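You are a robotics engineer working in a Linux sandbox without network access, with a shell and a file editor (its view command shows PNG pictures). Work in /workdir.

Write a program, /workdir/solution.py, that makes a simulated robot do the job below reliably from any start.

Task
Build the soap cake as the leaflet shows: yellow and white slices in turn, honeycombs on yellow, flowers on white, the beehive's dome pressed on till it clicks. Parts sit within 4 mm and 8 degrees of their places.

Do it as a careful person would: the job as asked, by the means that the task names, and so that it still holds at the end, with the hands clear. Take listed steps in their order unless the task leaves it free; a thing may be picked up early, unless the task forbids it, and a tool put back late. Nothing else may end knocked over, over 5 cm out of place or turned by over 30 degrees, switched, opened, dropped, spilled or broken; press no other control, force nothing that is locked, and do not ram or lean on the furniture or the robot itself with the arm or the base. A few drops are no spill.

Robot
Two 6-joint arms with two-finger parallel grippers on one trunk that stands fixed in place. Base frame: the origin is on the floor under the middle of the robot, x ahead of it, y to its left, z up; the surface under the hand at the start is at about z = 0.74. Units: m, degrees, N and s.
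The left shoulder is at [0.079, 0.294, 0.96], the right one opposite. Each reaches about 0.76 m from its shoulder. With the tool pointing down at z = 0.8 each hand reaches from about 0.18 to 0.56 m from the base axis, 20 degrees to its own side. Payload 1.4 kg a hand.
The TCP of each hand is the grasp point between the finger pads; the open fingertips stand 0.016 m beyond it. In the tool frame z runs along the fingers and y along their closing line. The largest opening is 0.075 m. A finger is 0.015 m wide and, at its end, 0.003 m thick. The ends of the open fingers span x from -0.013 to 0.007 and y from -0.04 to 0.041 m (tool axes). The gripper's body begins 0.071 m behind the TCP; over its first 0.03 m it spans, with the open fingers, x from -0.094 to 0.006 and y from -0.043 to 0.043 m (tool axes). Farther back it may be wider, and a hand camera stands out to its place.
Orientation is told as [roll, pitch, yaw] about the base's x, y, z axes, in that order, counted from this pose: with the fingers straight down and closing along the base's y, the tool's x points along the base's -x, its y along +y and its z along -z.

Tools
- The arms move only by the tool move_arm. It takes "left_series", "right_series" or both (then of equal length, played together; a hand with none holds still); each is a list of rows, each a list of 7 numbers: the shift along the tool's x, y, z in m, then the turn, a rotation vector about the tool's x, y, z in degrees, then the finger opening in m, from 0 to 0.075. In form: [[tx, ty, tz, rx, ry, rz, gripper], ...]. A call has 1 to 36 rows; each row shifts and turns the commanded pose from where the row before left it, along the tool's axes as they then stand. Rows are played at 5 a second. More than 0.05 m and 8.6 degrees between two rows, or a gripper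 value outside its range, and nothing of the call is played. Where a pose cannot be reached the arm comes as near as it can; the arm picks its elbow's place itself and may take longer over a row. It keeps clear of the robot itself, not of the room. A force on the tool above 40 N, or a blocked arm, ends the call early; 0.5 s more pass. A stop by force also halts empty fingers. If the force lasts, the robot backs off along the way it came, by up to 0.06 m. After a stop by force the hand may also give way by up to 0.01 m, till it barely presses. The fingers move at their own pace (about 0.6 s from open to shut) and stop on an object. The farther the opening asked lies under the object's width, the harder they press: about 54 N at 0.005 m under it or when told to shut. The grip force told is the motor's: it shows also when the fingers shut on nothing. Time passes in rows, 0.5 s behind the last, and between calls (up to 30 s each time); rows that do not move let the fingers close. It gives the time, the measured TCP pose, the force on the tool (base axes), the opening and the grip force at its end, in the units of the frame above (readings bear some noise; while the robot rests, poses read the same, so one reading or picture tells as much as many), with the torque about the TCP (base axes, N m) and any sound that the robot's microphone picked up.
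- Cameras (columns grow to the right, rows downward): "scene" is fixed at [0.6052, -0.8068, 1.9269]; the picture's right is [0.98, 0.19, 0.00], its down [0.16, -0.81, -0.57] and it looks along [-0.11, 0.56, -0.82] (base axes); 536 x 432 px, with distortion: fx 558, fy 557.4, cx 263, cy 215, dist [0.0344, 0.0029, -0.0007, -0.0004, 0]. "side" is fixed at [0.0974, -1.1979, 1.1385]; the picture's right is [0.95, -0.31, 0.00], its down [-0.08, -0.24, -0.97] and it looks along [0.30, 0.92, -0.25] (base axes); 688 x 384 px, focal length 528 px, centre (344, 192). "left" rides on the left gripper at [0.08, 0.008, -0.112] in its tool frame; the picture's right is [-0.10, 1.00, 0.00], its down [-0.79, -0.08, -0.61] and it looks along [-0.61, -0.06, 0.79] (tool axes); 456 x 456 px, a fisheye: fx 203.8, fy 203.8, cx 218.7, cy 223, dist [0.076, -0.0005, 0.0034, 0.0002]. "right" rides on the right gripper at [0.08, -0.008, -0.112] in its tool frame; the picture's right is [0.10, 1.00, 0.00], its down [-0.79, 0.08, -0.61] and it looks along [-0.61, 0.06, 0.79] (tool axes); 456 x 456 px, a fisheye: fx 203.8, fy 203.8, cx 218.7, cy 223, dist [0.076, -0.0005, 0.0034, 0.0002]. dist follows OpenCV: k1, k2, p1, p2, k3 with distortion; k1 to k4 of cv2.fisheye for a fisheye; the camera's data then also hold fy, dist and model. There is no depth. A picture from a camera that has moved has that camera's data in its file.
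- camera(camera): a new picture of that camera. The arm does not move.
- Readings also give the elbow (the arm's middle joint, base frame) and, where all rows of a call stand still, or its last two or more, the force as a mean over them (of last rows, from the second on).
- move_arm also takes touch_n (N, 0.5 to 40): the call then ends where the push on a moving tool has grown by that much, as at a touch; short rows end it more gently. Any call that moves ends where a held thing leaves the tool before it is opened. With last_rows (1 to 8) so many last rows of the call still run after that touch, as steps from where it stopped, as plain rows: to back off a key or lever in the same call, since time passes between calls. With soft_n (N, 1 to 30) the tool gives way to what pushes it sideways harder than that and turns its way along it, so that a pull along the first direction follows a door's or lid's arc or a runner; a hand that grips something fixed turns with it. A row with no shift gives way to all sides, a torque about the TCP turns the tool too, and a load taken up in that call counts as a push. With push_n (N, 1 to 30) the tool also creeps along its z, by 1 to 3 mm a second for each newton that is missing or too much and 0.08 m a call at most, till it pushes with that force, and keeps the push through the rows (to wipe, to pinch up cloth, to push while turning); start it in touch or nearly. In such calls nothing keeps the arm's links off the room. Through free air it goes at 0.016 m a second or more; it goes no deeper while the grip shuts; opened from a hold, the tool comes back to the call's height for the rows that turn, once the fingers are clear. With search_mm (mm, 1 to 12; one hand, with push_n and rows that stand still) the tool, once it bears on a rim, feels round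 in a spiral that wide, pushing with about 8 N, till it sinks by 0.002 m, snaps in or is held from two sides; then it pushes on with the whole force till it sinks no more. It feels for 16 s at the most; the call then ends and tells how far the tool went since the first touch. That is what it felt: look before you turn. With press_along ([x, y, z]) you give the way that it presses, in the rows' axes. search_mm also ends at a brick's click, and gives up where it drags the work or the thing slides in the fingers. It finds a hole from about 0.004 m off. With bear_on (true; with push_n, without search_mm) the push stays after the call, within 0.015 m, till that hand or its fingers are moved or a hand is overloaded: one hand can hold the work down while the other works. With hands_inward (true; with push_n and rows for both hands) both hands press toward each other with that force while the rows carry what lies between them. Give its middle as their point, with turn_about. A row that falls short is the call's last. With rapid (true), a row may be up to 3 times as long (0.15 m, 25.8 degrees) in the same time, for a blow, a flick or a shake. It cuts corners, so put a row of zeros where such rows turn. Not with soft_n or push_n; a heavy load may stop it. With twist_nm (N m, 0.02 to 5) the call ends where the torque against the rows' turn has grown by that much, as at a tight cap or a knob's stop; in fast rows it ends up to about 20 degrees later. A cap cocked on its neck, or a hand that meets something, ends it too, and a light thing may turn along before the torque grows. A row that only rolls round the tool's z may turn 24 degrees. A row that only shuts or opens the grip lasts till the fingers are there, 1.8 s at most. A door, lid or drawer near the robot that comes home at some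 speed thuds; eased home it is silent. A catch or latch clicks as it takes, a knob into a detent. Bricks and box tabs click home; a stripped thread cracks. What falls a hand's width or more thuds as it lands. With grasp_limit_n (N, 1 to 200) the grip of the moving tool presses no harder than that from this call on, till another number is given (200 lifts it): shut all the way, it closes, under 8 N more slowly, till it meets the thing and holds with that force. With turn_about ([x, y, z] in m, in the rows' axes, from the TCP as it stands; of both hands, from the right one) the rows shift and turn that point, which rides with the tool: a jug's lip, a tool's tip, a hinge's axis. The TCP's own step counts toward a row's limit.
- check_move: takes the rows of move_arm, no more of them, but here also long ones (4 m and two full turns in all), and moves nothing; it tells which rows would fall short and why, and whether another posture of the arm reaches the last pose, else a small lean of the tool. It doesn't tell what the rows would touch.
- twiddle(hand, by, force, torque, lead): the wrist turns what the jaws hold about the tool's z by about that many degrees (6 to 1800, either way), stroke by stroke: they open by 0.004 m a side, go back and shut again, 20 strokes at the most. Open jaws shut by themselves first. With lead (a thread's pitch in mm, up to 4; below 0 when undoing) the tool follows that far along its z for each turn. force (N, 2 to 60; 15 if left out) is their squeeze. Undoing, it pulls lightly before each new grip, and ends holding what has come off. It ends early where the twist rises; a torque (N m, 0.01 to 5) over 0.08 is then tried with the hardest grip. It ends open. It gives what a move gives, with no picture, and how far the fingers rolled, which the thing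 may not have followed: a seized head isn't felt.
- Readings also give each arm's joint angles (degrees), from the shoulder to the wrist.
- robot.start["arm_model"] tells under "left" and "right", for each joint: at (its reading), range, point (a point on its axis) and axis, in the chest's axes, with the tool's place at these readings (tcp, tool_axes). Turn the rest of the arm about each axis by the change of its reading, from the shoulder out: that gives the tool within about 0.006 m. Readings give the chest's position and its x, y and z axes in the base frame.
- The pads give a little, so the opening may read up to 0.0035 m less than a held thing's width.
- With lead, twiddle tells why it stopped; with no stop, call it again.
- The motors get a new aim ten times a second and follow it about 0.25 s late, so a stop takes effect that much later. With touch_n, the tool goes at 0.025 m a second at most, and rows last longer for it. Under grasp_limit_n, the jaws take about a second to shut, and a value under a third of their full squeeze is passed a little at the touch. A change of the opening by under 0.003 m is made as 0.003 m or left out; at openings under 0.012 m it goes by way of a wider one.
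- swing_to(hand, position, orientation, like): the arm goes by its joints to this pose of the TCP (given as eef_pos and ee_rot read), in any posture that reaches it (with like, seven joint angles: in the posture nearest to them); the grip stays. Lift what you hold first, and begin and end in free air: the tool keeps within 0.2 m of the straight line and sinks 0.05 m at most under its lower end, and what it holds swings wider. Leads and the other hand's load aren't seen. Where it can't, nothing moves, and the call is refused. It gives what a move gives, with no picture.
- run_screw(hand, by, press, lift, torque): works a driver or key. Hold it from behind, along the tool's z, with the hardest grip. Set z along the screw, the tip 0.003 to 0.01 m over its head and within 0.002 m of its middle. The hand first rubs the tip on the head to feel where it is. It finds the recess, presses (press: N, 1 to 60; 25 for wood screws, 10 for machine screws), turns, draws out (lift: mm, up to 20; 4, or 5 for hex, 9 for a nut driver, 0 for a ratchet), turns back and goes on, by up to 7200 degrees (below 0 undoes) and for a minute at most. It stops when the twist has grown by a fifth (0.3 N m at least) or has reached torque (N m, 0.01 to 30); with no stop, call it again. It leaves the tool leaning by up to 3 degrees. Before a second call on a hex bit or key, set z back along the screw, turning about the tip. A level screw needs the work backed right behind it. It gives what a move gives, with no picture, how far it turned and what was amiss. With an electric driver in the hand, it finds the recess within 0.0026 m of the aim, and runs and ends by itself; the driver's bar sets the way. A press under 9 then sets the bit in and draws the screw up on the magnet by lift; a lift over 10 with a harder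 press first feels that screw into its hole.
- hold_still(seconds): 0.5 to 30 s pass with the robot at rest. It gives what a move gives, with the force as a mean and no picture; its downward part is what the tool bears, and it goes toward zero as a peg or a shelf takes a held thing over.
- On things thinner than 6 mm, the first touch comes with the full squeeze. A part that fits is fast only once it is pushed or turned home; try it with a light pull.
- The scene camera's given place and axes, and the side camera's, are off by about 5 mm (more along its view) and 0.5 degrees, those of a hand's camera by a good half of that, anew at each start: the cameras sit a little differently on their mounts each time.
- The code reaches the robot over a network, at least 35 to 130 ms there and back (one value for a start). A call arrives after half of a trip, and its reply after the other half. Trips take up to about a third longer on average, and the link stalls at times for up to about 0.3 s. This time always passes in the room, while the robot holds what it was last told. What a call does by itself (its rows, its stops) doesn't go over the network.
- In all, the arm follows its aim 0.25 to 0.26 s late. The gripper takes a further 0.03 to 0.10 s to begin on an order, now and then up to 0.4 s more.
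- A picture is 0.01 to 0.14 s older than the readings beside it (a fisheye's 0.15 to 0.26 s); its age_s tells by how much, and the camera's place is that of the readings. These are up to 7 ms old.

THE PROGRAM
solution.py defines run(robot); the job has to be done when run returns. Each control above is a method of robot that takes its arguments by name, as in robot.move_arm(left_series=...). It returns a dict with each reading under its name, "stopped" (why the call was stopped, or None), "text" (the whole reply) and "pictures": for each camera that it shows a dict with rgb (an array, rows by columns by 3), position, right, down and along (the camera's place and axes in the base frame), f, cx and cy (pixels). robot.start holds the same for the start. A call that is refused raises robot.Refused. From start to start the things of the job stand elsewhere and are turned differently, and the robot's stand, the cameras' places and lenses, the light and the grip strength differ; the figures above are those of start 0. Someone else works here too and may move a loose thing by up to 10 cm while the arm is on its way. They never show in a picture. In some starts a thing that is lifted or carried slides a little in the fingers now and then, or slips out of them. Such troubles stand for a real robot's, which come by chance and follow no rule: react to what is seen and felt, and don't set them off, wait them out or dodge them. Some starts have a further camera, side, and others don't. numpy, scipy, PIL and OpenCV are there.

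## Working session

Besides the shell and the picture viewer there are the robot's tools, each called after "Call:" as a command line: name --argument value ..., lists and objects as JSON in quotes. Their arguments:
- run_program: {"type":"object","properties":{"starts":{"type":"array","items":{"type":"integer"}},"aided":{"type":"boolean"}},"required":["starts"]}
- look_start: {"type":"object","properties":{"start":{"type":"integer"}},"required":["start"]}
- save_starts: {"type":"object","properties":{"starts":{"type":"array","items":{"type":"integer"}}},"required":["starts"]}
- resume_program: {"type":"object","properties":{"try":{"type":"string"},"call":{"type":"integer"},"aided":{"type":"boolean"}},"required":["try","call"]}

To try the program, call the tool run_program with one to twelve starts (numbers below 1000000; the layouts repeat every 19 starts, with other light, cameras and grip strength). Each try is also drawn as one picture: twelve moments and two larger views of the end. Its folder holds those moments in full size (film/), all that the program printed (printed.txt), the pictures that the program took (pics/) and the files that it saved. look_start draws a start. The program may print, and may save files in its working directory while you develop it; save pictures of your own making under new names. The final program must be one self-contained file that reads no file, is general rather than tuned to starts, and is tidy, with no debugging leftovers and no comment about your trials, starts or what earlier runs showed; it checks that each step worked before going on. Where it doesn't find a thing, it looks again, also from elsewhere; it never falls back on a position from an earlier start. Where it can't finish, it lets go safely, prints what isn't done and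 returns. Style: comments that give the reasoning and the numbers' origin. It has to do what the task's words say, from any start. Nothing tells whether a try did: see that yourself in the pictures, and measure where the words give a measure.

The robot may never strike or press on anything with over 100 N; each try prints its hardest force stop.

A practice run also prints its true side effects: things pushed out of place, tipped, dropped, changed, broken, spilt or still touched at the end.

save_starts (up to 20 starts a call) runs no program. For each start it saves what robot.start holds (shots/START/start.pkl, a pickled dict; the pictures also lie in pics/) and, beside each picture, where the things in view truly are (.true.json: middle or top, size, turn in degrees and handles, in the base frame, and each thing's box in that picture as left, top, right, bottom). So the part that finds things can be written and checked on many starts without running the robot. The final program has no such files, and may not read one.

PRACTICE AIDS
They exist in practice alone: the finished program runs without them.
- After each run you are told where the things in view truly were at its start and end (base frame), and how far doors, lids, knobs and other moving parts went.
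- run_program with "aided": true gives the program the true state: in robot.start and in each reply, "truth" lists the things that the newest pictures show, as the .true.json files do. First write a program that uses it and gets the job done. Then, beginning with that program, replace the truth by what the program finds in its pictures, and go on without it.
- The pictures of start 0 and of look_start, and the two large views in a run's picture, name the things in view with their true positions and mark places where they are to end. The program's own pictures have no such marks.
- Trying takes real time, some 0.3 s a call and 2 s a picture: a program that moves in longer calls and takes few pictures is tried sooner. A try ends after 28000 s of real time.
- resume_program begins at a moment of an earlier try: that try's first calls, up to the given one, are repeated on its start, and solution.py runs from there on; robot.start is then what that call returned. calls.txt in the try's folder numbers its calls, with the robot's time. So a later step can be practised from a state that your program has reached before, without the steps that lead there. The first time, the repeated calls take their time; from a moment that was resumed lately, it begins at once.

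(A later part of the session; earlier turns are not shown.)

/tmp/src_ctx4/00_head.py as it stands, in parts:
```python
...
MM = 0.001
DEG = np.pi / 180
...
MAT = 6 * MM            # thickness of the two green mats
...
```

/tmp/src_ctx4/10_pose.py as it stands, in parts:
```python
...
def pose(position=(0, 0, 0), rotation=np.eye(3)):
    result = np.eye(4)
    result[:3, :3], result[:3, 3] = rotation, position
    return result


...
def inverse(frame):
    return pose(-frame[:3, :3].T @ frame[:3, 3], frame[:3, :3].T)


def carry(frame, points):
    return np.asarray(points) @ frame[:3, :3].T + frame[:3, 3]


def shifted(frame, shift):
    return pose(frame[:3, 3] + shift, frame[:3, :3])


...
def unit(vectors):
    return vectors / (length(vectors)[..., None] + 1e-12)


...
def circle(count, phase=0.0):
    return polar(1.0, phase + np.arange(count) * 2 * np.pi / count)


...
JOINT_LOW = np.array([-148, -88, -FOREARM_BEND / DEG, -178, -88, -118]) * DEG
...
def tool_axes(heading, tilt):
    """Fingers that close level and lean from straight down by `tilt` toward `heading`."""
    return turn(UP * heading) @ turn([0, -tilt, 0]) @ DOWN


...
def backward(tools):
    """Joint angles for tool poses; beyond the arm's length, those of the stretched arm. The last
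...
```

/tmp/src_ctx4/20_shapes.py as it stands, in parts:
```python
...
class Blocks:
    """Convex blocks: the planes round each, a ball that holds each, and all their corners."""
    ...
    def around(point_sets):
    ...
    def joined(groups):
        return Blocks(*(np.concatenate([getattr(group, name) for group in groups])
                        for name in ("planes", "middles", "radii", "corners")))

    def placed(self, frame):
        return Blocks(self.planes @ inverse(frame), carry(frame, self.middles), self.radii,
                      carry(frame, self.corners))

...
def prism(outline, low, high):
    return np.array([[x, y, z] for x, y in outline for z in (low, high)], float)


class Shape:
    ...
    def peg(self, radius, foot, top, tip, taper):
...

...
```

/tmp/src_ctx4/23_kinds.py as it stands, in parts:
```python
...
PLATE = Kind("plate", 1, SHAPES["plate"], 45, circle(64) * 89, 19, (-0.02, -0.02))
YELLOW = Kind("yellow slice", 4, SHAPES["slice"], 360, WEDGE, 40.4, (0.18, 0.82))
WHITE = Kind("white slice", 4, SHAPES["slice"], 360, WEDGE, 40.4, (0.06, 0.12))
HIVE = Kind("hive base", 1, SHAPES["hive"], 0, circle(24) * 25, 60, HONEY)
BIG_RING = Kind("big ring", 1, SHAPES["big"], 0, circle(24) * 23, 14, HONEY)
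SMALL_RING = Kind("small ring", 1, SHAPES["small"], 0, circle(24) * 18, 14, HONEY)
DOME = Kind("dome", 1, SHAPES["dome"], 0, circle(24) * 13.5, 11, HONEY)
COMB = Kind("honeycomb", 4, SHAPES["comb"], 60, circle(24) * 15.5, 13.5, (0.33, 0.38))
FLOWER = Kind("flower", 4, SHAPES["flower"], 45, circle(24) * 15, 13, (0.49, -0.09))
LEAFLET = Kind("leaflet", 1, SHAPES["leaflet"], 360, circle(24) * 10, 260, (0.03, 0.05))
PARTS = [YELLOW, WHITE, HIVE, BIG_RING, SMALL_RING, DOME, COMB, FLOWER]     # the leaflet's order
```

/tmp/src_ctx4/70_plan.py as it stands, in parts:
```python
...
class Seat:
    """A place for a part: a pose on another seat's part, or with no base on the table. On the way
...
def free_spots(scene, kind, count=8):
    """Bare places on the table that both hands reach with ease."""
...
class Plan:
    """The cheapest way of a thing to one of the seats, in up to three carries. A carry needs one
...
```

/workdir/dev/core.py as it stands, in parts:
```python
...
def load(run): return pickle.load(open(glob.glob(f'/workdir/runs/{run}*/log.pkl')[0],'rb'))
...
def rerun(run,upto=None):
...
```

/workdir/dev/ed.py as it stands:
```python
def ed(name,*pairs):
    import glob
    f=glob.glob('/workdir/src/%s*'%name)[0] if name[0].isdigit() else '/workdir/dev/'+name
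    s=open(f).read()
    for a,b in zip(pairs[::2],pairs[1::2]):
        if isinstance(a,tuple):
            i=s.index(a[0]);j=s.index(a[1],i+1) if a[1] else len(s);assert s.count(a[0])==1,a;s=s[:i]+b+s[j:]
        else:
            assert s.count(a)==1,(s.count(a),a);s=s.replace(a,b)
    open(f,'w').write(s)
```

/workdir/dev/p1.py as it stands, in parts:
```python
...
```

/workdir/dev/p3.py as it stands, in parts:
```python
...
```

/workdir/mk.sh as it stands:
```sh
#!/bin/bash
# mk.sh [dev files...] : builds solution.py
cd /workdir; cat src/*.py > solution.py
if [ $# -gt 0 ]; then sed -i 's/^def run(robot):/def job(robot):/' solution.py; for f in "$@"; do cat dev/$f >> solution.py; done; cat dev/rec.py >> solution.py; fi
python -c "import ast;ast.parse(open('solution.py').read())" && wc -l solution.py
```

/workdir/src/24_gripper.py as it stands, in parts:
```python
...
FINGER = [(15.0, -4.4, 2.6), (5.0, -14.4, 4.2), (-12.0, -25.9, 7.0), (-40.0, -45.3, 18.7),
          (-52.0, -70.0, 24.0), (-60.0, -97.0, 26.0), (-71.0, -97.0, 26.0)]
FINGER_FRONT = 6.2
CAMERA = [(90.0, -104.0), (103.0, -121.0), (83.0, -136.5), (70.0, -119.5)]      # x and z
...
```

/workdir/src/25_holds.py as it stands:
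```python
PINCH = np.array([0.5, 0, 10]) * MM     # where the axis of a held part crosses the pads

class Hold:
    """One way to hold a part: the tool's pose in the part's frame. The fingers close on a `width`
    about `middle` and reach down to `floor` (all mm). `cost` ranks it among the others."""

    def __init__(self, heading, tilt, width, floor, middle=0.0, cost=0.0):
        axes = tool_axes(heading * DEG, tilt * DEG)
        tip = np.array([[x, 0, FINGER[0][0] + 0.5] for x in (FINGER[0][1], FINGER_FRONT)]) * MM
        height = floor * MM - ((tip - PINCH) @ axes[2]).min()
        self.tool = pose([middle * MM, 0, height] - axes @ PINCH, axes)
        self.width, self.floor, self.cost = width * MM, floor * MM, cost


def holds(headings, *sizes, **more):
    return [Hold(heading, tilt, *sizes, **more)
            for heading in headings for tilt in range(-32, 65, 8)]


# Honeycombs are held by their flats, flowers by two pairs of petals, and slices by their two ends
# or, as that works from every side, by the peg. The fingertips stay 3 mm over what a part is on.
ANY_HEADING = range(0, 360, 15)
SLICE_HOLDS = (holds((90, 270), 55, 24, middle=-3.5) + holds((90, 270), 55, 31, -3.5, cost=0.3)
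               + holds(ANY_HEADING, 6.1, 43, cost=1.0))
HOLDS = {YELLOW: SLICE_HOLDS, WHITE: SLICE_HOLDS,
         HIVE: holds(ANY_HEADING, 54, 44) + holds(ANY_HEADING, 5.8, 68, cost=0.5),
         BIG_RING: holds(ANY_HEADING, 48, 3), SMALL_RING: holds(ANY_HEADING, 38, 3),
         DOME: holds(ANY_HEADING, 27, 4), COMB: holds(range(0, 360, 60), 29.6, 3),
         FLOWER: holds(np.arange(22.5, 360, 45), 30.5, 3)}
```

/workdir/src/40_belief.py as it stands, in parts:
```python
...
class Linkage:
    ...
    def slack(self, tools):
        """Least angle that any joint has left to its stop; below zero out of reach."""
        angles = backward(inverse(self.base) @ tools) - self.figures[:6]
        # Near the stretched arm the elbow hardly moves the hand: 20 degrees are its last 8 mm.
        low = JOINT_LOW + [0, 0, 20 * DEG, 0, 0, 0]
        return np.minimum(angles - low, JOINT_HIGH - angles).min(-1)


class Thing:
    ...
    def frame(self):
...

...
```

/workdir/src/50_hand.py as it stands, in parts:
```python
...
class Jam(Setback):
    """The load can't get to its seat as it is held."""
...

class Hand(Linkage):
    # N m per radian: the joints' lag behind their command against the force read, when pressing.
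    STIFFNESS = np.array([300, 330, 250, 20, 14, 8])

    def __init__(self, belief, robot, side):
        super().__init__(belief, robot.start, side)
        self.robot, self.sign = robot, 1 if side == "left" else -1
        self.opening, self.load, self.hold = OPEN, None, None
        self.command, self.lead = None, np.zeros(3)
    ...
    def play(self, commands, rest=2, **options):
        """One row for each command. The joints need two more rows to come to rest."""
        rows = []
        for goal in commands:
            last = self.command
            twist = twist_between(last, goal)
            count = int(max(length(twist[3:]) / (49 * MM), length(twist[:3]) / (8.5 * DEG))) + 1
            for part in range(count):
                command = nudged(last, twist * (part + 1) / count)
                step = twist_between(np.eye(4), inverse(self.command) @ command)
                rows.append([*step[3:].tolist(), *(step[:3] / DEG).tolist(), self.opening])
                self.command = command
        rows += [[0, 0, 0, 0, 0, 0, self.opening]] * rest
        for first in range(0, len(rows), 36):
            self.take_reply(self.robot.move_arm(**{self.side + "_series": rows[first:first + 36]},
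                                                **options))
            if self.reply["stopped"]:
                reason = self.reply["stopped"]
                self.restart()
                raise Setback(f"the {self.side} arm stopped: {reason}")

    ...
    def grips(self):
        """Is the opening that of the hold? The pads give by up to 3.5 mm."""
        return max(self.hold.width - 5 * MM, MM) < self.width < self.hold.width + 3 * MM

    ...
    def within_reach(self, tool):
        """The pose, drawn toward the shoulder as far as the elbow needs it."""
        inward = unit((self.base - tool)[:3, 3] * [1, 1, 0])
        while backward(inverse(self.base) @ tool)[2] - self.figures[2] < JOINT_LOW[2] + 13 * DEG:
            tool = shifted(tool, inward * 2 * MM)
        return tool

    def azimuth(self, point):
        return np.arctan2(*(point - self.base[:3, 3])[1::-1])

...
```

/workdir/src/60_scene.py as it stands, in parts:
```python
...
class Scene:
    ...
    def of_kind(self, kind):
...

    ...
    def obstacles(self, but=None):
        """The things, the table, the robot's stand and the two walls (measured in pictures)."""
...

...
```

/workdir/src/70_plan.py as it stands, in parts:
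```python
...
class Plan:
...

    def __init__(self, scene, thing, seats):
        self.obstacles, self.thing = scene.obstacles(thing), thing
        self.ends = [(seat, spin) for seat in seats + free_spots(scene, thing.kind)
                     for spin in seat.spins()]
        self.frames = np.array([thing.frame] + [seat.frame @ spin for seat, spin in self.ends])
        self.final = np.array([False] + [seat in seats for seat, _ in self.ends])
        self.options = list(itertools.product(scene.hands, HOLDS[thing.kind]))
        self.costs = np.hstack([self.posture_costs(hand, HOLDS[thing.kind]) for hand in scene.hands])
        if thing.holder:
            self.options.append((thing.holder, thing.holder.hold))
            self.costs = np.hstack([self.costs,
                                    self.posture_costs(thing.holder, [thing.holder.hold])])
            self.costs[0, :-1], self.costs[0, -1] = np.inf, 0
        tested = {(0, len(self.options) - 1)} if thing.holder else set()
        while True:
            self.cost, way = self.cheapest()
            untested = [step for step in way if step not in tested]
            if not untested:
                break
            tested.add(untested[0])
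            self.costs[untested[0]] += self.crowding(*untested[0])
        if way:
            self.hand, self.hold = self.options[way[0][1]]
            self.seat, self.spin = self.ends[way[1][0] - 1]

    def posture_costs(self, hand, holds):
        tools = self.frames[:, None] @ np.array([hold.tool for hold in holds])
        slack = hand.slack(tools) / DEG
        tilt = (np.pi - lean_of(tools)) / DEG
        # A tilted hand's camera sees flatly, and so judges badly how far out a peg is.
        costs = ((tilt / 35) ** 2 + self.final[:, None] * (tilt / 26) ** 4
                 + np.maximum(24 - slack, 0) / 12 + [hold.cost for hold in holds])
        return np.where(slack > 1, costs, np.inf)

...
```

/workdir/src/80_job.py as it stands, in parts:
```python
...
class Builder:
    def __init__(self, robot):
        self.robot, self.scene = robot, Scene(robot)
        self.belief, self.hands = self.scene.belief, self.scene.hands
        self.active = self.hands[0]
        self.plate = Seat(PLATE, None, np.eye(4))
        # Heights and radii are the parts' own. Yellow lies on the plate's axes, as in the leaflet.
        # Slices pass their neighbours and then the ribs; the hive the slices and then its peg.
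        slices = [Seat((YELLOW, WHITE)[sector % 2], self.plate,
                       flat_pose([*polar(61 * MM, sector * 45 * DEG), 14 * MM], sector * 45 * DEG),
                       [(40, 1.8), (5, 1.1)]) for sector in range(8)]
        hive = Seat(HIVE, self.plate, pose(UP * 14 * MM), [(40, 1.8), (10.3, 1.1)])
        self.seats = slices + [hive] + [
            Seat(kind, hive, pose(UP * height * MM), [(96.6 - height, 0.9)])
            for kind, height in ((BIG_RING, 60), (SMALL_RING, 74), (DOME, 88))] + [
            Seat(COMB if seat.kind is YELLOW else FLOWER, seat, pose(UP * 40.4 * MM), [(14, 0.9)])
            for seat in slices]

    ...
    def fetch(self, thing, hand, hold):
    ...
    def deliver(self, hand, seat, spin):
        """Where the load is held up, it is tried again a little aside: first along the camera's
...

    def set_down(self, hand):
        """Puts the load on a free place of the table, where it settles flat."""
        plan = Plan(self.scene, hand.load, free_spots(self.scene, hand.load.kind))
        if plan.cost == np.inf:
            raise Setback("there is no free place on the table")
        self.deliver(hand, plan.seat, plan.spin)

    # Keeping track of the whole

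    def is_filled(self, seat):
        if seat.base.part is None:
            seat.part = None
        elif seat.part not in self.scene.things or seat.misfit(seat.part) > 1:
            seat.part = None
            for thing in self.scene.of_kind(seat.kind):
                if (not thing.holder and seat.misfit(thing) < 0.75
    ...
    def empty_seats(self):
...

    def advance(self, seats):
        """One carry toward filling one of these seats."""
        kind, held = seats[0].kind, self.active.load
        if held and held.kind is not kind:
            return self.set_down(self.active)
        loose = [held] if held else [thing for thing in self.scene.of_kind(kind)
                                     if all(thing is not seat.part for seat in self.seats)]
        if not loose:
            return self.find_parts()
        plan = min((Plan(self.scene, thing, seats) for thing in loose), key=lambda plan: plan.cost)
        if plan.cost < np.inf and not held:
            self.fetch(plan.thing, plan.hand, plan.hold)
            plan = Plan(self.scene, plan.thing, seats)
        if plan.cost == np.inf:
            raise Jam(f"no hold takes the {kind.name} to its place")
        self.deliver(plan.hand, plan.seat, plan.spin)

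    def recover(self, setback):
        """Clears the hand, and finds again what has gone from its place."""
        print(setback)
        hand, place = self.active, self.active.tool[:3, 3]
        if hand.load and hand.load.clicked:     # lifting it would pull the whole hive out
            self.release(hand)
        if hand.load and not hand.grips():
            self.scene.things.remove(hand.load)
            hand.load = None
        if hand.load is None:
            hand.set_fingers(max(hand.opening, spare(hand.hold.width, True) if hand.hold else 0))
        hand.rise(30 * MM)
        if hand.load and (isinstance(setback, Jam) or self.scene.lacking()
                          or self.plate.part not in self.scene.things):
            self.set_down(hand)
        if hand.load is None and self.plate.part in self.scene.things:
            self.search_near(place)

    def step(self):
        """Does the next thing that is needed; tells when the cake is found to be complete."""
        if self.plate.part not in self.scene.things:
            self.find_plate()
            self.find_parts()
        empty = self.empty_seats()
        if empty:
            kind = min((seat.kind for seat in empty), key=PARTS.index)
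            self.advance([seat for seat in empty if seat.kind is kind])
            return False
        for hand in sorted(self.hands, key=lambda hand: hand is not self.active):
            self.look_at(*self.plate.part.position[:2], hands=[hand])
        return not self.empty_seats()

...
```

View /workdir/v/a.png

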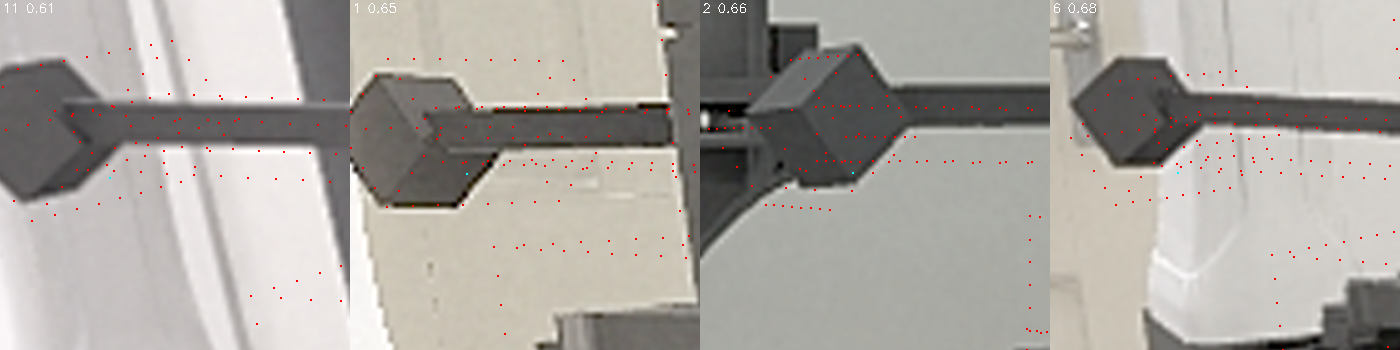

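```bash
cd /workdir/dev; python - <<'E'
from ed import ed
ed('25',("class Hold:",None),'''class Hold:
    """One way to hold a part: the tool's pose in the part's frame. The fingers close on a `width`
    about `middle` and reach down to `floor` (all mm). `cost` ranks it among the others."""

    def __init__(self, heading, tilt, width, floor, middle=0.0, cost=0.0):
        axes = tool_axes(heading * DEG, tilt * DEG)
        tip = np.array([[x, 0, FINGER[0][0] + 0.5] for x in (FINGER[0][1], FINGER_FRONT)]) * MM
        height = floor * MM - ((tip - PINCH) @ axes[2]).min()
        self.tool = pose([middle * MM, 0, height] - axes @ PINCH, axes)
        self.width, self.floor, self.cost = width * MM, floor * MM, cost
        self.camera_height = carry(self.tool, [(x * MM, 0, z * MM) for x, z in CAMERA])[:, 2].min()


def holds(headings, width, floor, middle=0.0, cost=0.0):
    """Holds at all tilts at which the hand's camera would clear a mat. Parts lie up to 0.71 m from
    an arm's base, which takes a tilt of 54 degrees and, for flat parts, a higher hold."""
    tilts = [*range(-32, 49, 8), 52, 56, 60]
    choices = [Hold(heading, tilt, width, floor + rise, middle, cost + rise) for heading in headings
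               for tilt, rise in [(tilt, 0) for tilt in tilts] + [(54, 2.5)]]
    return [hold for hold in choices if hold.camera_height > MAT + MM]


# Honeycombs are best held by their flats, flowers by two pairs of petals, and slices by their two
# ends or, as that works from every side, by the peg. The fingertips stay 3 mm over what is below.
ANY_HEADING = range(0, 360, 15)
SLICE_HOLDS = (holds((90, 270), 55, 24, middle=-3.5) + holds((90, 270), 55, 31, -3.5, cost=0.3)
               + holds(ANY_HEADING, 6.1, 43, cost=1.0))
HOLDS = {YELLOW: SLICE_HOLDS, WHITE: SLICE_HOLDS,
         HIVE: holds(ANY_HEADING, 54, 44) + holds(ANY_HEADING, 5.8, 68, cost=0.5),
         BIG_RING: holds(ANY_HEADING, 48, 3), SMALL_RING: holds(ANY_HEADING, 38, 3),
         DOME: holds(ANY_HEADING, 27, 4),
         COMB: (holds(range(0, 360, 60), 29.6, 3) + holds(range(30, 360, 60), 34, 3, cost=4.5)
                + holds(range(15, 360, 30), 33, 3, cost=6)),
         FLOWER: (holds(np.arange(22.5, 360, 45), 30.5, 3) + holds(range(0, 360, 45), 32, 3, cost=2)
                  + holds(np.arange(11.25, 360, 22.5), 32, 3, cost=5))}


''')
ed('40',"20 degrees are its last 8 mm.\n        low = JOINT_LOW + [0, 0, 20 * DEG, 0, 0, 0]","12 degrees are its last 3 mm.\n        low = JOINT_LOW + [0, 0, 12 * DEG, 0, 0, 0]")
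ed('50',"max(self.hold.width - 5 * MM, MM)","max(self.hold.width - 6.5 * MM, MM)",
"        for goal in commands:\n            last = self.command\n","        for goal in commands:\n            last, goal = self.command, drawn_back(goal, self.told_base, 4 * DEG)\n",
('        """The pose, drawn toward','    def azimuth'),'''        return drawn_back(tool, self.base, 10 * DEG + self.figures[2])

''',
"class Hand(Linkage):",'''def drawn_back(tool, base, fold):
    """The pose, drawn toward the arm's base until the elbow is folded at least that much."""
    inward = unit((base - tool)[:3, 3] * [1, 1, 0])
    while backward(inverse(base) @ tool)[2] < JOINT_LOW[2] + max(fold, DEG):
        tool = shifted(tool, inward * MM)
    return tool


class Hand(Linkage):''')
ed('70',"def __init__(self, scene, thing, seats):\n        self.obstacles, self.thing = scene.obstacles(thing), thing","def __init__(self, scene, thing, seats, to_come=()):\n        self.obstacles, self.thing = Blocks.joined([scene.obstacles(thing), *to_come]), thing",
"np.maximum(24 - slack, 0) / 12","np.maximum(28 - slack, 0) / 12")
ed('80',"    def advance(self, seats):",'''    def hemmed_in(self):
        """A loose part behind the plate that a hand can take now, but not over the whole cake."""
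        plate = self.plate.part
        cake = Blocks.around([prism(circle(12) * radius, 0, top) * MM
                              for radius, top in ((92, 72), (32, 126))]).placed(plate.frame)
        for thing in self.scene.things:
            x, y, z = thing.position - plate.position
            if thing.kind in PARTS and not thing.seated and x > 0 and abs(y) < 0.25:
                spots = free_spots(self.scene, thing.kind)
                if (Plan(self.scene, thing, spots, [cake]).cost
                        > Plan(self.scene, thing, spots).cost + Plan.CARRY):
                    return thing

    def advance(self, seats):''',
"""        empty = self.empty_seats()
        if empty:
""","""        empty = self.empty_seats()
        thing = None if self.active.load or self.hive.part else self.hemmed_in()
        if thing:
            self.shift([thing], free_spots(self.scene, thing.kind))
            return False
        if empty:
""",
('        plan = min((Plan(self.scene, thing, seats) for','    def recover'),'''        self.shift(loose, seats)

    def shift(self, things, seats):
        """Makes the first carry of the cheapest plan. It is planned anew for the hold as it came."""
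        plan = min((Plan(self.scene, thing, seats) for thing in things), key=lambda plan: plan.cost)
        if plan.cost < np.inf and not plan.thing.holder:
            self.fetch(plan.thing, plan.hand, plan.hold)
            plan = Plan(self.scene, plan.thing, seats)
        if plan.cost == np.inf:
            raise Jam(f"no hold takes the {plan.thing.kind.name} to its place")
        self.deliver(plan.hand, plan.seat, plan.spin)

''',
("        plan = Plan(self.scene, hand.load, free_spots(","    # Keeping track"),'''        self.shift([hand.load], free_spots(self.scene, hand.load.kind))

''',
"        hive = Seat(HIVE,","        hive = self.hive = Seat(HIVE,")
E
grep -n "CAMERA" ../src/*.py | head -3;(timeout 560 python p3.py 0 1 4 6 9 > /tmp/a1 2>&1 & timeout 560 python p3.py 13 14 17 18 > /tmp/a2 2>&1; wait); cat /tmp/a1 /tmp/a2
```

```text
../src/24_gripper.py:6:CAMERA = [(90.0, -104.0), (103.0, -121.0), (83.0, -136.5), (70.0, -119.5)]      # x and z
../src/24_gripper.py:49:        pairs.append([[(x, y, z) for x, z in CAMERA] for y in (-22, 22)])
../src/25_holds.py:14:        self.camera_height = carry(self.tool, [(x * MM, 0, z * MM) for x, z in CAMERA])[:, 2].min()
0 4 4 7 17(0.75,0.43 t60 s22) 6 6 6 16 4 5 8 9 5 6 6
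1 4 4 8 15(0.71,0.56 t60 s19) 6 6 6 16(0.64,0.65 t52 s27) 4 4 5 8 4 6 9
4 4 5 7 13 6 7 8 18(0.76,0.24 t60 s11) 4 4 7 14 5 5 14(0.71,-0.34 t48 s33)
6 4 5 7 9 6 6 11 17(0.64,0.01 t48 s27) 4 4 5 14(0.73,-0.42 t52 s24) 4 5 9
9 4 4 6 16(0.74,0.29 t56 s26) 6 6 8 15(0.72,0.38 t48 s25) 4 5 8 24(0.76,-0.32 t52 s7) 5 5 6
13 5 5 11 14(0.71,0.31 t52 s22) 6 7 7 10 4 9 13(0.70,-0.44 t52 s28) 13(0.66,-0.14 t48 s17) 5 5 5
14 4 5 8 9 6 6 7 18(0.76,0.34 t60 s24) 4 5 13(0.71,-0.39 t52 s28) 20(0.66,-0.13 t54 s57) 4 4 7
17 4 6 6 9 7 9 9 12 4 4 5 5 4 5 15(0.74,-0.35 t52 s22)
18 4 4 5 14 6 6 7 16(0.73,0.41 t52 s24) 5 5 5 12 5 6 19(0.76,-0.30 t52 s9)
```

```bash
cd /workdir; ./mk.sh x_none.py; cd dev; timeout 500 python - <<'E'
from core import *
t=time.time();b=rerun('014_start12',100);print(time.time()-t,len(b.scene.things),b.scene.middle,b.scene.of_kind(LEAFLET)[0].position)
b=rerun('014_start7',22);print(b.scene.middle,[t.position for t in b.scene.of_kind(LEAFLET)+b.scene.of_kind(PLATE)])
E
```

```text
1866 solution.py
stopped at (100, 'move_arm')
23.1471209526062 22 0.05513070213436646 [0.7  0.03 0.74]
the left arm stopped: stopped in row 20 (left hand): the arm was blocked (hand on something outside); the commanded pose is now the measured oneTraceback (most recent call last):
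  File "<stdin>", line 3, in <module>
  File "/workdir/dev/core.py", line 117, in rerun
    try: b.build()
         ~~~~~~~^^
  File "/workdir/src/80_job.py", line 282, in build
    self.recover(setback)
    ~~~~~~~~~~~~^^^^^^^^^
  File "/workdir/src/80_job.py", line 248, in recover
    hand.set_fingers(max(hand.opening, spare(hand.hold.width, True) if hand.hold else 0))
    ~~~~~~~~~~~~~~~~^^^^^^^^^^^^^^^^^^^^^^^^^^^^^^^^^^^^^^^^^^^^^^^^^^^^^^^^^^^^^^^^^^^^^
  File "/workdir/src/50_hand.py", line 133, in set_fingers
    self.play([], rest=4)
    ~~~~~~~~~^^^^^^^^^^^^
  File "/workdir/src/50_hand.py", line 85, in play
    self.take_reply(self.robot.move_arm(**{self.side + "_series": rows[first:first + 36]},
                    ~~~~~~~~~~~~~~~~~~~^^^^^^^^^^^^^^^^^^^^^^^^^^^^^^^^^^^^^^^^^^^^^^^^^^^
                                        **options))
                                        ^^^^^^^^^^
  File "/workdir/dev/core.py", line 110, in f
    if s.n>=s.upto or s.log[s.n+1][0]!=name: raise Stop(s.n,name)
                      ~~~~~^^^^^^^
IndexError: list index out of range
```

```bash
cd /workdir/dev; timeout 500 python - <<'E'
from core import *
b=rerun('014_start7',12);print(b.scene.middle,[t.position for t in b.scene.of_kind(LEAFLET)+b.scene.of_kind(PLATE)])
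E
```

```text
stopped at (12, 'move_arm')
-0.030183406198901384 [array([ 0.71, -0.04,  0.73]), array([ 0.49, -0.04,  0.74])]
```

Call:
run_program --starts '[0,1,4,6,7,9,14,18]'

```text
start 0: the program ran to its end; ended at 1233 s after 727 calls; force stops 0; side effects: none; picture: runs/015_start0/film.png
truly, at the start (base frame, m): cake plate middle [0.49, 0.055, 0.752], turned -90.0 degrees; soap honeycomb middle [0.369, -0.378, 0.747], turned 26.0 degrees; goat milk soap slice middle [0.425, 0.302, 0.773], turned 138.0 degrees; soap flower middle [0.2, 0.022, 0.747], turned 180.0 degrees; turmeric soap slice middle [0.625, 0.317, 0.773], turned 94.0 degrees; turmeric soap slice middle [0.295, 0.207, 0.767], turned -101.0 degrees; soap honeycomb middle [0.5, -0.304, 0.753], turned -151.0 degrees; goat milk soap slice middle [0.648, 0.105, 0.767], turned 174.0 degrees; goat milk soap slice middle [0.551, 0.428, 0.773], turned 71.0 degrees; turmeric soap slice middle [0.514, 0.31, 0.773], turned 180.0 degrees; soap honeycomb middle [0.528, 0.193, 0.753], turned 134.0 degrees; goat milk soap slice middle [0.486, 0.526, 0.767], turned -73.0 degrees; soap flower middle [0.407, -0.125, 0.753], turned -24.0 degrees; soap flower middle [0.48, -0.235, 0.753], turned -96.0 degrees; turmeric soap slice middle [0.755, 0.43, 0.767], turned -114.0 degrees; soap honeycomb middle [0.583, -0.192, 0.753], turned 177.0 degrees
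truly, at the end (base frame, m): cake plate middle [0.49, 0.055, 0.752], turned -90.0 degrees; soap honeycomb middle [0.489, -0.007, 0.803], turned -151.0 degrees; goat milk soap slice middle [0.449, 0.097, 0.781], turned 135.0 degrees; soap flower middle [0.2, 0.022, 0.747], turned 180.0 degrees; turmeric soap slice middle [0.548, 0.054, 0.781], turned 0.0 degrees; turmeric soap slice middle [0.433, 0.055, 0.781], turned 180.0 degrees; soap honeycomb middle [0.49, 0.114, 0.803], turned -90.0 degrees; goat milk soap slice middle [0.531, 0.015, 0.781], turned -45.0 degrees; goat milk soap slice middle [0.53, 0.096, 0.781], turned 45.0 degrees; turmeric soap slice middle [0.49, 0.111, 0.781], turned 90.0 degrees; soap honeycomb middle [0.429, 0.055, 0.803], turned -60.0 degrees; goat milk soap slice middle [0.449, 0.014, 0.781], turned -136.0 degrees; soap flower middle [0.446, 0.012, 0.803], turned -90.0 degrees; soap flower middle [0.48, -0.235, 0.753], turned -96.0 degrees; turmeric soap slice middle [0.489, -0.004, 0.781], turned -90.0 degrees; soap honeycomb middle [0.553, 0.054, 0.803], turned 0.0 degrees
the flower is not seen where it was
the flower is not seen where it was
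the flower is not seen where it was
the flower is not seen where it was
the flower is not seen where it was
the flower is not seen where it was
the flower is not seen where it was
the flower is not seen where it was
the flower is not seen where it was
the flower is not seen where it was
Traceback (most recent call last):
  File "solution.py", line 1861, in run
    try: job(r)
         ~~~^^^
  File "solution.py", line 1801, in job
    Builder(robot).build()
    ~~~~~~~~~~~~~~~~~~~~^^
  File "solution.py", line 1779, in build
    self.recover(setback)
    ~~~~~~~~~~~~^^^^^^^^^
  File "solution.py", line 1820, in new
    if before: before(s,*a,**k)
               ~~~~~~^^^^^^^^^^
  File "solution.py", line 1856, in <lambda>
    _wrap(Builder,'recover',before=lambda b,*a:(_t('SETBACK',a[0]),_K.append(1),len(_K)>_MAXK and 1/0))
                                                                                                  ~^~
ZeroDivisionError: division by zero

real 1443 cpu 128 calls 728 seated 17

start 1: the program ran to its end; ended at 310 s after 182 calls; force stops 0; side effects: cake slice6 is still touched; picture: runs/015_start1/film.png
truly, at the start (base frame, m): cake plate middle [0.49, 0.255, 0.752], turned -90.0 degrees; soap honeycomb middle [0.215, 0.196, 0.747], turned 21.0 degrees; goat milk soap slice middle [0.311, 0.18, 0.767], turned -173.0 degrees; soap flower middle [0.613, -0.209, 0.747], turned -75.0 degrees; turmeric soap slice middle [0.351, 0.643, 0.77], turned -95.0 degrees; turmeric soap slice middle [0.498, 0.656, 0.773], turned 40.0 degrees; soap honeycomb middle [0.405, 0.087, 0.753], turned 94.0 degrees; goat milk soap slice middle [0.476, 0.437, 0.773], turned -56.0 degrees; goat milk soap slice middle [0.638, 0.654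, 0.771], turned -109.0 degrees; turmeric soap slice middle [0.5, 0.523, 0.773], turned 179.0 degrees; soap honeycomb middle [0.645, 0.296, 0.747], turned 29.0 degrees; goat milk soap slice middle [0.311, 0.372, 0.767], turned 20.0 degrees; soap flower middle [0.42, 0.027, 0.753], turned -167.0 degrees; soap flower middle [0.485, -0.037, 0.753], turned -95.0 degrees; turmeric soap slice middle [0.709, 0.567, 0.767], turned -87.0 degrees; soap honeycomb middle [0.234, 0.073, 0.747], turned 153.0 degrees
truly, at the end (base frame, m): cake plate middle [0.49, 0.255, 0.752], turned -90.0 degrees; soap honeycomb middle [0.215, 0.196, 0.747], turned 21.0 degrees; goat milk soap slice middle [0.311, 0.18, 0.767], turned -173.0 degrees; soap flower middle [0.613, -0.209, 0.747], turned -75.0 degrees; turmeric soap slice middle [0.432, 0.255, 0.781], turned -180.0 degrees; turmeric soap slice middle [0.548, 0.255, 0.781], turned 0.0 degrees; soap honeycomb middle [0.405, 0.087, 0.753], turned 94.0 degrees; goat milk soap slice middle [0.476, 0.437, 0.773], turned -56.0 degrees; goat milk soap slice middle [0.638, 0.654, 0.771], turned -109.0 degrees; turmeric soap slice middle [0.491, 0.312, 0.781], turned 90.0 degrees; soap honeycomb middle [0.645, 0.296, 0.747], turned 29.0 degrees; goat milk soap slice middle [0.311, 0.372, 0.767], turned 20.0 degrees; soap flower middle [0.42, 0.027, 0.753], turned -167.0 degrees; soap flower middle [0.485, -0.037, 0.753], turned -95.0 degrees; turmeric soap slice middle [0.707, 0.564, 0.785], turned -87.0 degrees; soap honeycomb middle [0.234, 0.073, 0.747], turned 153.0 degrees
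ew
    r=old(s,*a,**k)
  File "solution.py", line 1613, in fetch
    self.check_load(hand)
    ~~~~~~~~~~~~~~~^^^^^^
  File "solution.py", line 1619, in check_load
    view = self.look(hand)
  File "solution.py", line 1534, in look
    self.scene.study(view)
    ~~~~~~~~~~~~~~~~^^^^^^
  File "solution.py", line 1821, in new
    r=old(s,*a,**k)
  File "solution.py", line 1289, in study
    self.discover(view, self.lacking())
    ~~~~~~~~~~~~~^^^^^^^^^^^^^^^^^^^^^^
  File "solution.py", line 1326, in discover
    maps[level] = TopMap(view, level, self.middle, screens)
                  ~~~~~~^^^^^^^^^^^^^^^^^^^^^^^^^^^^^^^^^^^
  File "solution.py", line 749, in __init__
    colour = view.look_up(view.colour, pixels)
  File "solution.py", line 589, in look_up
    grid = pixels.astype(np.float32).reshape(len(pixels), -1, 2)
ValueError: cannot reshape array of size 0 into shape (0,newaxis,2)

real 360 cpu 38 calls 183 seated 3

start 4: the program ran to its end; ended at 1238 s after 775 calls; force stops 0; side effects: none; picture: runs/015_start4/film.png
truly, at the start (base frame, m): cake plate middle [0.508, -0.049, 0.752], turned -90.0 degrees; soap honeycomb middle [0.39, -0.239, 0.753], turned -40.0 degrees; goat milk soap slice middle [0.406, 0.13, 0.773], turned -178.0 degrees; soap flower middle [0.711, -0.335, 0.747], turned -77.0 degrees; turmeric soap slice middle [0.678, 0.396, 0.767], turned -106.0 degrees; turmeric soap slice middle [0.288, 0.135, 0.767], turned 53.0 degrees; soap honeycomb middle [0.662, -0.146, 0.747], turned -11.0 degrees; goat milk soap slice middle [0.36, 0.337, 0.771], turned 15.0 degrees; goat milk soap slice middle [0.482, 0.288, 0.773], turned 3.0 degrees; turmeric soap slice middle [0.514, 0.21, 0.773], turned 180.0 degrees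; soap honeycomb middle [0.628, -0.235, 0.747], turned 27.0 degrees; goat milk soap slice middle [0.759, 0.232, 0.767], turned 59.0 degrees; soap flower middle [0.322, -0.287, 0.747], turned 151.0 degrees; soap flower middle [0.485, -0.337, 0.753], turned -95.0 degrees; turmeric soap slice middle [0.392, 0.244, 0.773], turned -161.0 degrees; soap honeycomb middle [0.54, -0.349, 0.753], turned -10.0 degrees
truly, at the end (base frame, m): cake plate middle [0.508, -0.049, 0.752], turned -90.0 degrees; soap honeycomb middle [0.447, -0.049, 0.803], turned 0.0 degrees; goat milk soap slice middle [0.466, -0.009, 0.781], turned 135.0 degrees; soap flower middle [0.551, -0.006, 0.803], turned -45.0 degrees; turmeric soap slice middle [0.566, -0.049, 0.781], turned 1.0 degrees; turmeric soap slice middle [0.45, -0.049, 0.781], turned 180.0 degrees; soap honeycomb middle [0.57, -0.049, 0.803], turned -58.0 degrees; goat milk soap slice middle [0.466, -0.09, 0.781], turned -134.0 degrees; goat milk soap slice middle [0.549, -0.008, 0.781], turned 45.0 degrees; turmeric soap slice middle [0.508, 0.008, 0.781], turned 90.0 degrees; soap honeycomb middle [0.509, 0.012, 0.803], turned 88.0 degrees; goat milk soap slice middle [0.548, -0.09, 0.781], turned -45.0 degrees; soap flower middle [0.464, -0.006, 0.803], turned -45.0 degrees; soap flower middle [0.549, -0.093, 0.803], turned 180.0 degrees; turmeric soap slice middle [0.507, -0.106, 0.781], turned -90.0 degrees; soap honeycomb middle [0.507, -0.109, 0.803], turned 151.0 degrees
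the yellow slice is not seen where it was
the cake is complete
real 1569 cpu 126 calls 776 seated 20

start 6: the program ran to its end; ended at 1472 s after 947 calls; force stops 0; side effects: none; picture: runs/015_start6/film.png
truly, at the start (base frame, m): cake plate middle [0.472, -0.041, 0.752], turned -92.0 degrees; soap honeycomb middle [0.478, -0.487, 0.747], turned 75.0 degrees; goat milk soap slice middle [0.421, 0.12, 0.773], turned 0.0 degrees; soap flower middle [0.648, -0.145, 0.747], turned 123.0 degrees; turmeric soap slice middle [0.403, 0.331, 0.773], turned 90.0 degrees; turmeric soap slice middle [0.37, 0.209, 0.772], turned -158.0 degrees; soap honeycomb middle [0.729, -0.419, 0.747], turned 103.0 degrees; goat milk soap slice middle [0.64, 0.014, 0.767], turned -90.0 degrees; goat milk soap slice middle [0.489, 0.349, 0.772], turned -38.0 degrees; turmeric soap slice middle [0.514, 0.21, 0.773], turned 180.0 degrees; soap honeycomb middle [0.55, -0.369, 0.753], turned -28.0 degrees; goat milk soap slice middle [0.622, 0.412, 0.767], turned -50.0 degrees; soap flower middle [0.277, -0.433, 0.747], turned 10.0 degrees; soap flower middle [0.485, -0.337, 0.753], turned -95.0 degrees; turmeric soap slice middle [0.593, 0.21, 0.773], turned -5.0 degrees; soap honeycomb middle [0.575, -0.312, 0.753], turned 145.0 degrees
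truly, at the end (base frame, m): cake plate middle [0.472, -0.041, 0.752], turned -92.0 degrees; soap honeycomb middle [0.41, -0.039, 0.803], turned -63.0 degrees; goat milk soap slice middle [0.433, 0.001, 0.781], turned 133.0 degrees; soap flower middle [0.517, 0.001, 0.803], turned 135.0 degrees; turmeric soap slice middle [0.474, 0.017, 0.781], turned 88.0 degrees; turmeric soap slice middle [0.47, -0.099, 0.781], turned -91.0 degrees; soap honeycomb middle [0.532, -0.044, 0.803], turned 118.0 degrees; goat milk soap slice middle [0.514, -0.002, 0.781], turned 43.0 degrees; goat milk soap slice middle [0.429, -0.081, 0.781], turned -136.0 degrees; turmeric soap slice middle [0.414, -0.039, 0.781], turned 178.0 degrees; soap honeycomb middle [0.469, -0.102, 0.803], turned 149.0 degrees; goat milk soap slice middle [0.512, -0.084, 0.781], turned -47.0 degrees; soap flower middle [0.426, -0.083, 0.803], turned -46.0 degrees; soap flower middle [0.514, -0.087, 0.803], turned 179.0 degrees; turmeric soap slice middle [0.529, -0.044, 0.781], turned -2.0 degrees; soap honeycomb middle [0.474, 0.02, 0.803], turned -153.0 degrees
the white slice lies otherwise than planned
the white slice lies otherwise than planned
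the cake is complete
real 1781 cpu 165 calls 948 seated 20

start 7: the program ran to its end; ended at 1739 s after 1023 calls; force stops 0; side effects: none; picture: runs/015_start7/film.png
truly, at the start (base frame, m): cake plate middle [0.49, -0.045, 0.752], turned -90.0 degrees; soap honeycomb middle [0.281, -0.064, 0.747], turned -106.0 degrees; goat milk soap slice middle [0.522, 0.4, 0.767], turned 171.0 degrees; soap flower middle [0.263, -0.26, 0.747], turned -70.0 degrees; turmeric soap slice middle [0.402, 0.416, 0.767], turned -71.0 degrees; turmeric soap slice middle [0.312, 0.143, 0.767], turned 166.0 degrees; soap honeycomb middle [0.412, -0.256, 0.753], turned 177.0 degrees; goat milk soap slice middle [0.608, 0.127, 0.773], turned -56.0 degrees; goat milk soap slice middle [0.7, 0.372, 0.767], turned 26.0 degrees; turmeric soap slice middle [0.514, 0.21, 0.773], turned 180.0 degrees; soap honeycomb middle [0.545, -0.194, 0.753], turned 97.0 degrees; goat milk soap slice middle [0.514, 0.3, 0.773], turned -175.0 degrees; soap flower middle [0.685, -0.358, 0.747], turned 174.0 degrees; soap flower middle [0.485, -0.337, 0.753], turned -95.0 degrees; turmeric soap slice middle [0.424, 0.223, 0.773], turned -46.0 degrees; soap honeycomb middle [0.345, -0.103, 0.747], turned 133.0 degrees
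truly, at the end (base frame, m): cake plate middle [0.49, -0.045, 0.752], turned -90.0 degrees; soap honeycomb middle [0.491, 0.015, 0.803], turned 90.0 degrees; goat milk soap slice middle [0.531, -0.005, 0.781], turned 45.0 degrees; soap flower middle [0.533, -0.088, 0.803], turned 180.0 degrees; turmeric soap slice middle [0.548, -0.045, 0.781], turned 0.0 degrees; turmeric soap slice middle [0.432, -0.045, 0.781], turned 179.0 degrees; soap honeycomb middle [0.49, -0.104, 0.803], turned -150.0 degrees; goat milk soap slice middle [0.45, -0.086, 0.781], turned -135.0 degrees; goat milk soap slice middle [0.53, -0.086, 0.781], turned -46.0 degrees; turmeric soap slice middle [0.49, 0.011, 0.781], turned 90.0 degrees; soap honeycomb middle [0.552, -0.045, 0.803], turned 0.0 degrees; goat milk soap slice middle [0.449, -0.004, 0.781], turned 134.0 degrees; soap flower middle [0.534, -0.003, 0.803], turned 135.0 degrees; soap flower middle [0.447, -0.002, 0.803], turned 45.0 degrees; turmeric soap slice middle [0.49, -0.101, 0.781], turned -90.0 degrees; soap honeycomb middle [0.429, -0.045, 0.803], turned -121.0 degrees
the dome lies otherwise than planned
the dome did not go down
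the dome is not seen where it was
the cake is complete
real 2053 cpu 187 calls 1024 seated 20

start 9: the program ran to its end; ended at 1183 s after 724 calls; force stops 0; side effects: none; picture: runs/015_start9/film.png
truly, at the start (base frame, m): cake plate middle [0.492, 0.011, 0.752], turned -90.0 degrees; soap honeycomb middle [0.619, -0.154, 0.747], turned 103.0 degrees; goat milk soap slice middle [0.44, 0.256, 0.773], turned 179.0 degrees; soap flower middle [0.456, -0.474, 0.747], turned 126.0 degrees; turmeric soap slice middle [0.376, 0.373, 0.772], turned -97.0 degrees; turmeric soap slice middle [0.298, 0.154, 0.767], turned 58.0 degrees; soap honeycomb middle [0.272, -0.318, 0.747], turned 16.0 degrees; goat milk soap slice middle [0.567, 0.177, 0.773], turned -164.0 degrees; goat milk soap slice middle [0.718, 0.384, 0.767], turned -91.0 degrees; turmeric soap slice middle [0.513, 0.26, 0.773], turned 180.0 degrees; soap honeycomb middle [0.413, -0.197, 0.753], turned -66.0 degrees; goat milk soap slice middle [0.499, 0.451, 0.767], turned -170.0 degrees; soap flower middle [0.515, -0.367, 0.753], turned -98.0 degrees; soap flower middle [0.485, -0.287, 0.753], turned -95.0 degrees; turmeric soap slice middle [0.743, 0.291, 0.767], turned 73.0 degrees; soap honeycomb middle [0.758, -0.317, 0.747], turned 33.0 degrees
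truly, at the end (base frame, m): cake plate middle [0.492, 0.011, 0.752], turned -90.0 degrees; soap honeycomb middle [0.493, 0.073, 0.803], turned -90.0 degrees; goat milk soap slice middle [0.452, -0.029, 0.781], turned -136.0 degrees; soap flower middle [0.456, -0.474, 0.747], turned 126.0 degrees; turmeric soap slice middle [0.492, -0.046, 0.781], turned -90.0 degrees; turmeric soap slice middle [0.493, 0.069, 0.781], turned 90.0 degrees; soap honeycomb middle [0.431, 0.01, 0.803], turned -60.0 degrees; goat milk soap slice middle [0.534, 0.052, 0.781], turned 45.0 degrees; goat milk soap slice middle [0.533, -0.029, 0.781], turned -46.0 degrees; turmeric soap slice middle [0.435, 0.011, 0.781], turned -180.0 degrees; soap honeycomb middle [0.493, -0.05, 0.803], turned -31.0 degrees; goat milk soap slice middle [0.451, 0.053, 0.781], turned 136.0 degrees; soap flower middle [0.515, -0.367, 0.753], turned -98.0 degrees; soap flower middle [0.485, -0.287, 0.753], turned -95.0 degrees; turmeric soap slice middle [0.55, 0.011, 0.781], turned 0.0 degrees; soap honeycomb middle [0.758, -0.317, 0.747], turned 33.0 degrees
the hive base is not seen where it was
the hive base is not seen where it was
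the hive base is not seen where it was
the hive base is not seen where it was
the hive base is not seen where it was
the hive base is not seen where it was
the hive base is not seen where it was
the fingers shut to 0.0 mm on the dome
no hold takes the honeycomb to its place
no hold takes the honeycomb to its place
Traceback (most recent call last):
  File "solution.py", line 1861, in run
    try: job(r)
         ~~~^^^
  File "solution.py", line 1801, in job
    Builder(robot).build()
    ~~~~~~~~~~~~~~~~~~~~^^
  File "solution.py", line 1779, in build
    self.recover(setback)
    ~~~~~~~~~~~~^^^^^^^^^
  File "solution.py", line 1820, in new
    if before: before(s,*a,**k)
               ~~~~~~^^^^^^^^^^
  File "solution.py", line 1856, in <lambda>
    _wrap(Builder,'recover',before=lambda b,*a:(_t('SETBACK',a[0]),_K.append(1),len(_K)>_MAXK and 1/0))
                                                                                                  ~^~
ZeroDivisionError: division by zero

real 1397 cpu 123 calls 725 seated 15

start 14: the program ran to its end; ended at 1400 s after 874 calls; force stops 0; side effects: none; picture: runs/015_start14/film.png
truly, at the start (base frame, m): cake plate middle [0.459, -0.05, 0.752], turned -90.0 degrees; soap honeycomb middle [0.657, -0.132, 0.747], turned -157.0 degrees; goat milk soap slice middle [0.286, 0.177, 0.767], turned 134.0 degrees; soap flower middle [0.639, -0.212, 0.747], turned 129.0 degrees; turmeric soap slice middle [0.366, 0.408, 0.767], turned -99.0 degrees; turmeric soap slice middle [0.41, 0.322, 0.773], turned -69.0 degrees; soap honeycomb middle [0.711, -0.389, 0.747], turned 86.0 degrees; goat milk soap slice middle [0.514, 0.119, 0.773], turned 175.0 degrees; goat milk soap slice middle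 [0.766, 0.344, 0.767], turned -136.0 degrees; turmeric soap slice middle [0.514, 0.21, 0.773], turned 180.0 degrees; soap honeycomb middle [0.433, -0.345, 0.753], turned -13.0 degrees; goat milk soap slice middle [0.52, 0.345, 0.773], turned 132.0 degrees; soap flower middle [0.455, -0.517, 0.747], turned -32.0 degrees; soap flower middle [0.485, -0.337, 0.753], turned -95.0 degrees; turmeric soap slice middle [0.593, 0.21, 0.773], turned -5.0 degrees; soap honeycomb middle [0.207, -0.335, 0.747], turned 136.0 degrees
truly, at the end (base frame, m): cake plate middle [0.459, -0.05, 0.752], turned -90.0 degrees; soap honeycomb middle [0.458, 0.012, 0.803], turned -89.0 degrees; goat milk soap slice middle [0.419, -0.01, 0.781], turned 135.0 degrees; soap flower middle [0.503, -0.006, 0.803], turned -180.0 degrees; turmeric soap slice middle [0.459, 0.008, 0.781], turned 91.0 degrees; turmeric soap slice middle [0.46, -0.107, 0.781], turned -90.0 degrees; soap honeycomb middle [0.52, -0.049, 0.803], turned 121.0 degrees; goat milk soap slice middle [0.419, -0.091, 0.781], turned -135.0 degrees; goat milk soap slice middle [0.501, -0.091, 0.781], turned -45.0 degrees; turmeric soap slice middle [0.402, -0.05, 0.781], turned -180.0 degrees; soap honeycomb middle [0.399, -0.05, 0.803], turned 59.0 degrees; goat milk soap slice middle [0.5, -0.009, 0.781], turned 44.0 degrees; soap flower middle [0.416, -0.008, 0.803], turned 135.0 degrees; soap flower middle [0.503, -0.093, 0.803], turned -88.0 degrees; turmeric soap slice middle [0.516, -0.049, 0.781], turned 0.0 degrees; soap honeycomb middle [0.461, -0.11, 0.803], turned 150.0 degrees
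the hive base lies otherwise than planned
the yellow slice is not seen where it was
the hive base lies otherwise than planned
the yellow slice is not seen where it was
the hive base lies otherwise than planned
the yellow slice lies otherwise than planned
the cake is complete
real 1634 cpu 160 calls 875 seated 20

start 18: the program ran to its end; ended at 2185 s after 1026 calls; force stops 0; side effects: none; picture: runs/015_start18/film.png
truly, at the start (base frame, m): cake plate middle [0.488, 0.05, 0.752], turned -88.0 degrees; soap honeycomb middle [0.672, -0.162, 0.747], turned -100.0 degrees; goat milk soap slice middle [0.427, 0.373, 0.773], turned -76.0 degrees; soap flower middle [0.757, -0.305, 0.747], turned -49.0 degrees; turmeric soap slice middle [0.655, 0.284, 0.771], turned -161.0 degrees; turmeric soap slice middle [0.292, 0.189, 0.767], turned 40.0 degrees; soap honeycomb middle [0.447, -0.092, 0.753], turned -12.0 degrees; goat milk soap slice middle [0.432, 0.276, 0.773], turned -106.0 degrees; goat milk soap slice middle [0.724, 0.409, 0.767], turned -63.0 degrees; turmeric soap slice middle [0.514, 0.31, 0.773], turned 180.0 degrees; soap honeycomb middle [0.582, 0.197, 0.753], turned 56.0 degrees; goat milk soap slice middle [0.452, 0.539, 0.767], turned 138.0 degrees; soap flower middle [0.434, -0.333, 0.753], turned -7.0 degrees; soap flower middle [0.485, -0.237, 0.753], turned -95.0 degrees; turmeric soap slice middle [0.3, 0.293, 0.767], turned -15.0 degrees; soap honeycomb middle [0.535, -0.36, 0.747], turned -172.0 degrees
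truly, at the end (base frame, m): cake plate middle [0.488, 0.05, 0.752], turned -88.0 degrees; soap honeycomb middle [0.672, -0.162, 0.747], turned -100.0 degrees; goat milk soap slice middle [0.427, 0.373, 0.773], turned -76.0 degrees; soap flower middle [0.757, -0.305, 0.747], turned -49.0 degrees; turmeric soap slice middle [0.655, 0.284, 0.771], turned -161.0 degrees; turmeric soap slice middle [0.294, -0.064, 0.767], turned 2.0 degrees; soap honeycomb middle [0.447, -0.092, 0.753], turned -12.0 degrees; goat milk soap slice middle [0.432, 0.276, 0.773], turned -106.0 degrees; goat milk soap slice middle [0.724, 0.409, 0.767], turned -63.0 degrees; turmeric soap slice middle [0.297, 0.095, 0.767], turned -179.0 degrees; soap honeycomb middle [0.582, 0.197, 0.753], turned 56.0 degrees; goat milk soap slice middle [0.452, 0.539, 0.767], turned 138.0 degrees; soap flower middle [0.434, -0.333, 0.753], turned -7.0 degrees; soap flower middle [0.485, -0.237, 0.753], turned -95.0 degrees; turmeric soap slice middle [0.259, 0.014, 0.767], turned -179.0 degrees; soap honeycomb middle [0.535, -0.36, 0.747], turned -172.0 degrees
the plate or the leaflet is not to be seen
the plate is not seen where it was
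the plate is not seen where it was
the plate is not seen where it was
the plate is not seen where it was
the plate is not seen where it was
the plate is not seen where it was
the plate is not seen where it was
the yellow slice is not seen where it was
the yellow slice is not seen where it was
Traceback (most recent call last):
  File "solution.py", line 1861, in run
    try: job(r)
         ~~~^^^
  File "solution.py", line 1801, in job
    Builder(robot).build()
    ~~~~~~~~~~~~~~~~~~~~^^
  File "solution.py", line 1779, in build
    self.recover(setback)
    ~~~~~~~~~~~~^^^^^^^^^
  File "solution.py", line 1820, in new
    if before: before(s,*a,**k)
               ~~~~~~^^^^^^^^^^
  File "solution.py", line 1856, in <lambda>
    _wrap(Builder,'recover',before=lambda b,*a:(_t('SETBACK',a[0]),_K.append(1),len(_K)>_MAXK and 1/0))
                                                                                                  ~^~
ZeroDivisionError: division by zero

real 2037 cpu 464 calls 1027 seated 0
```

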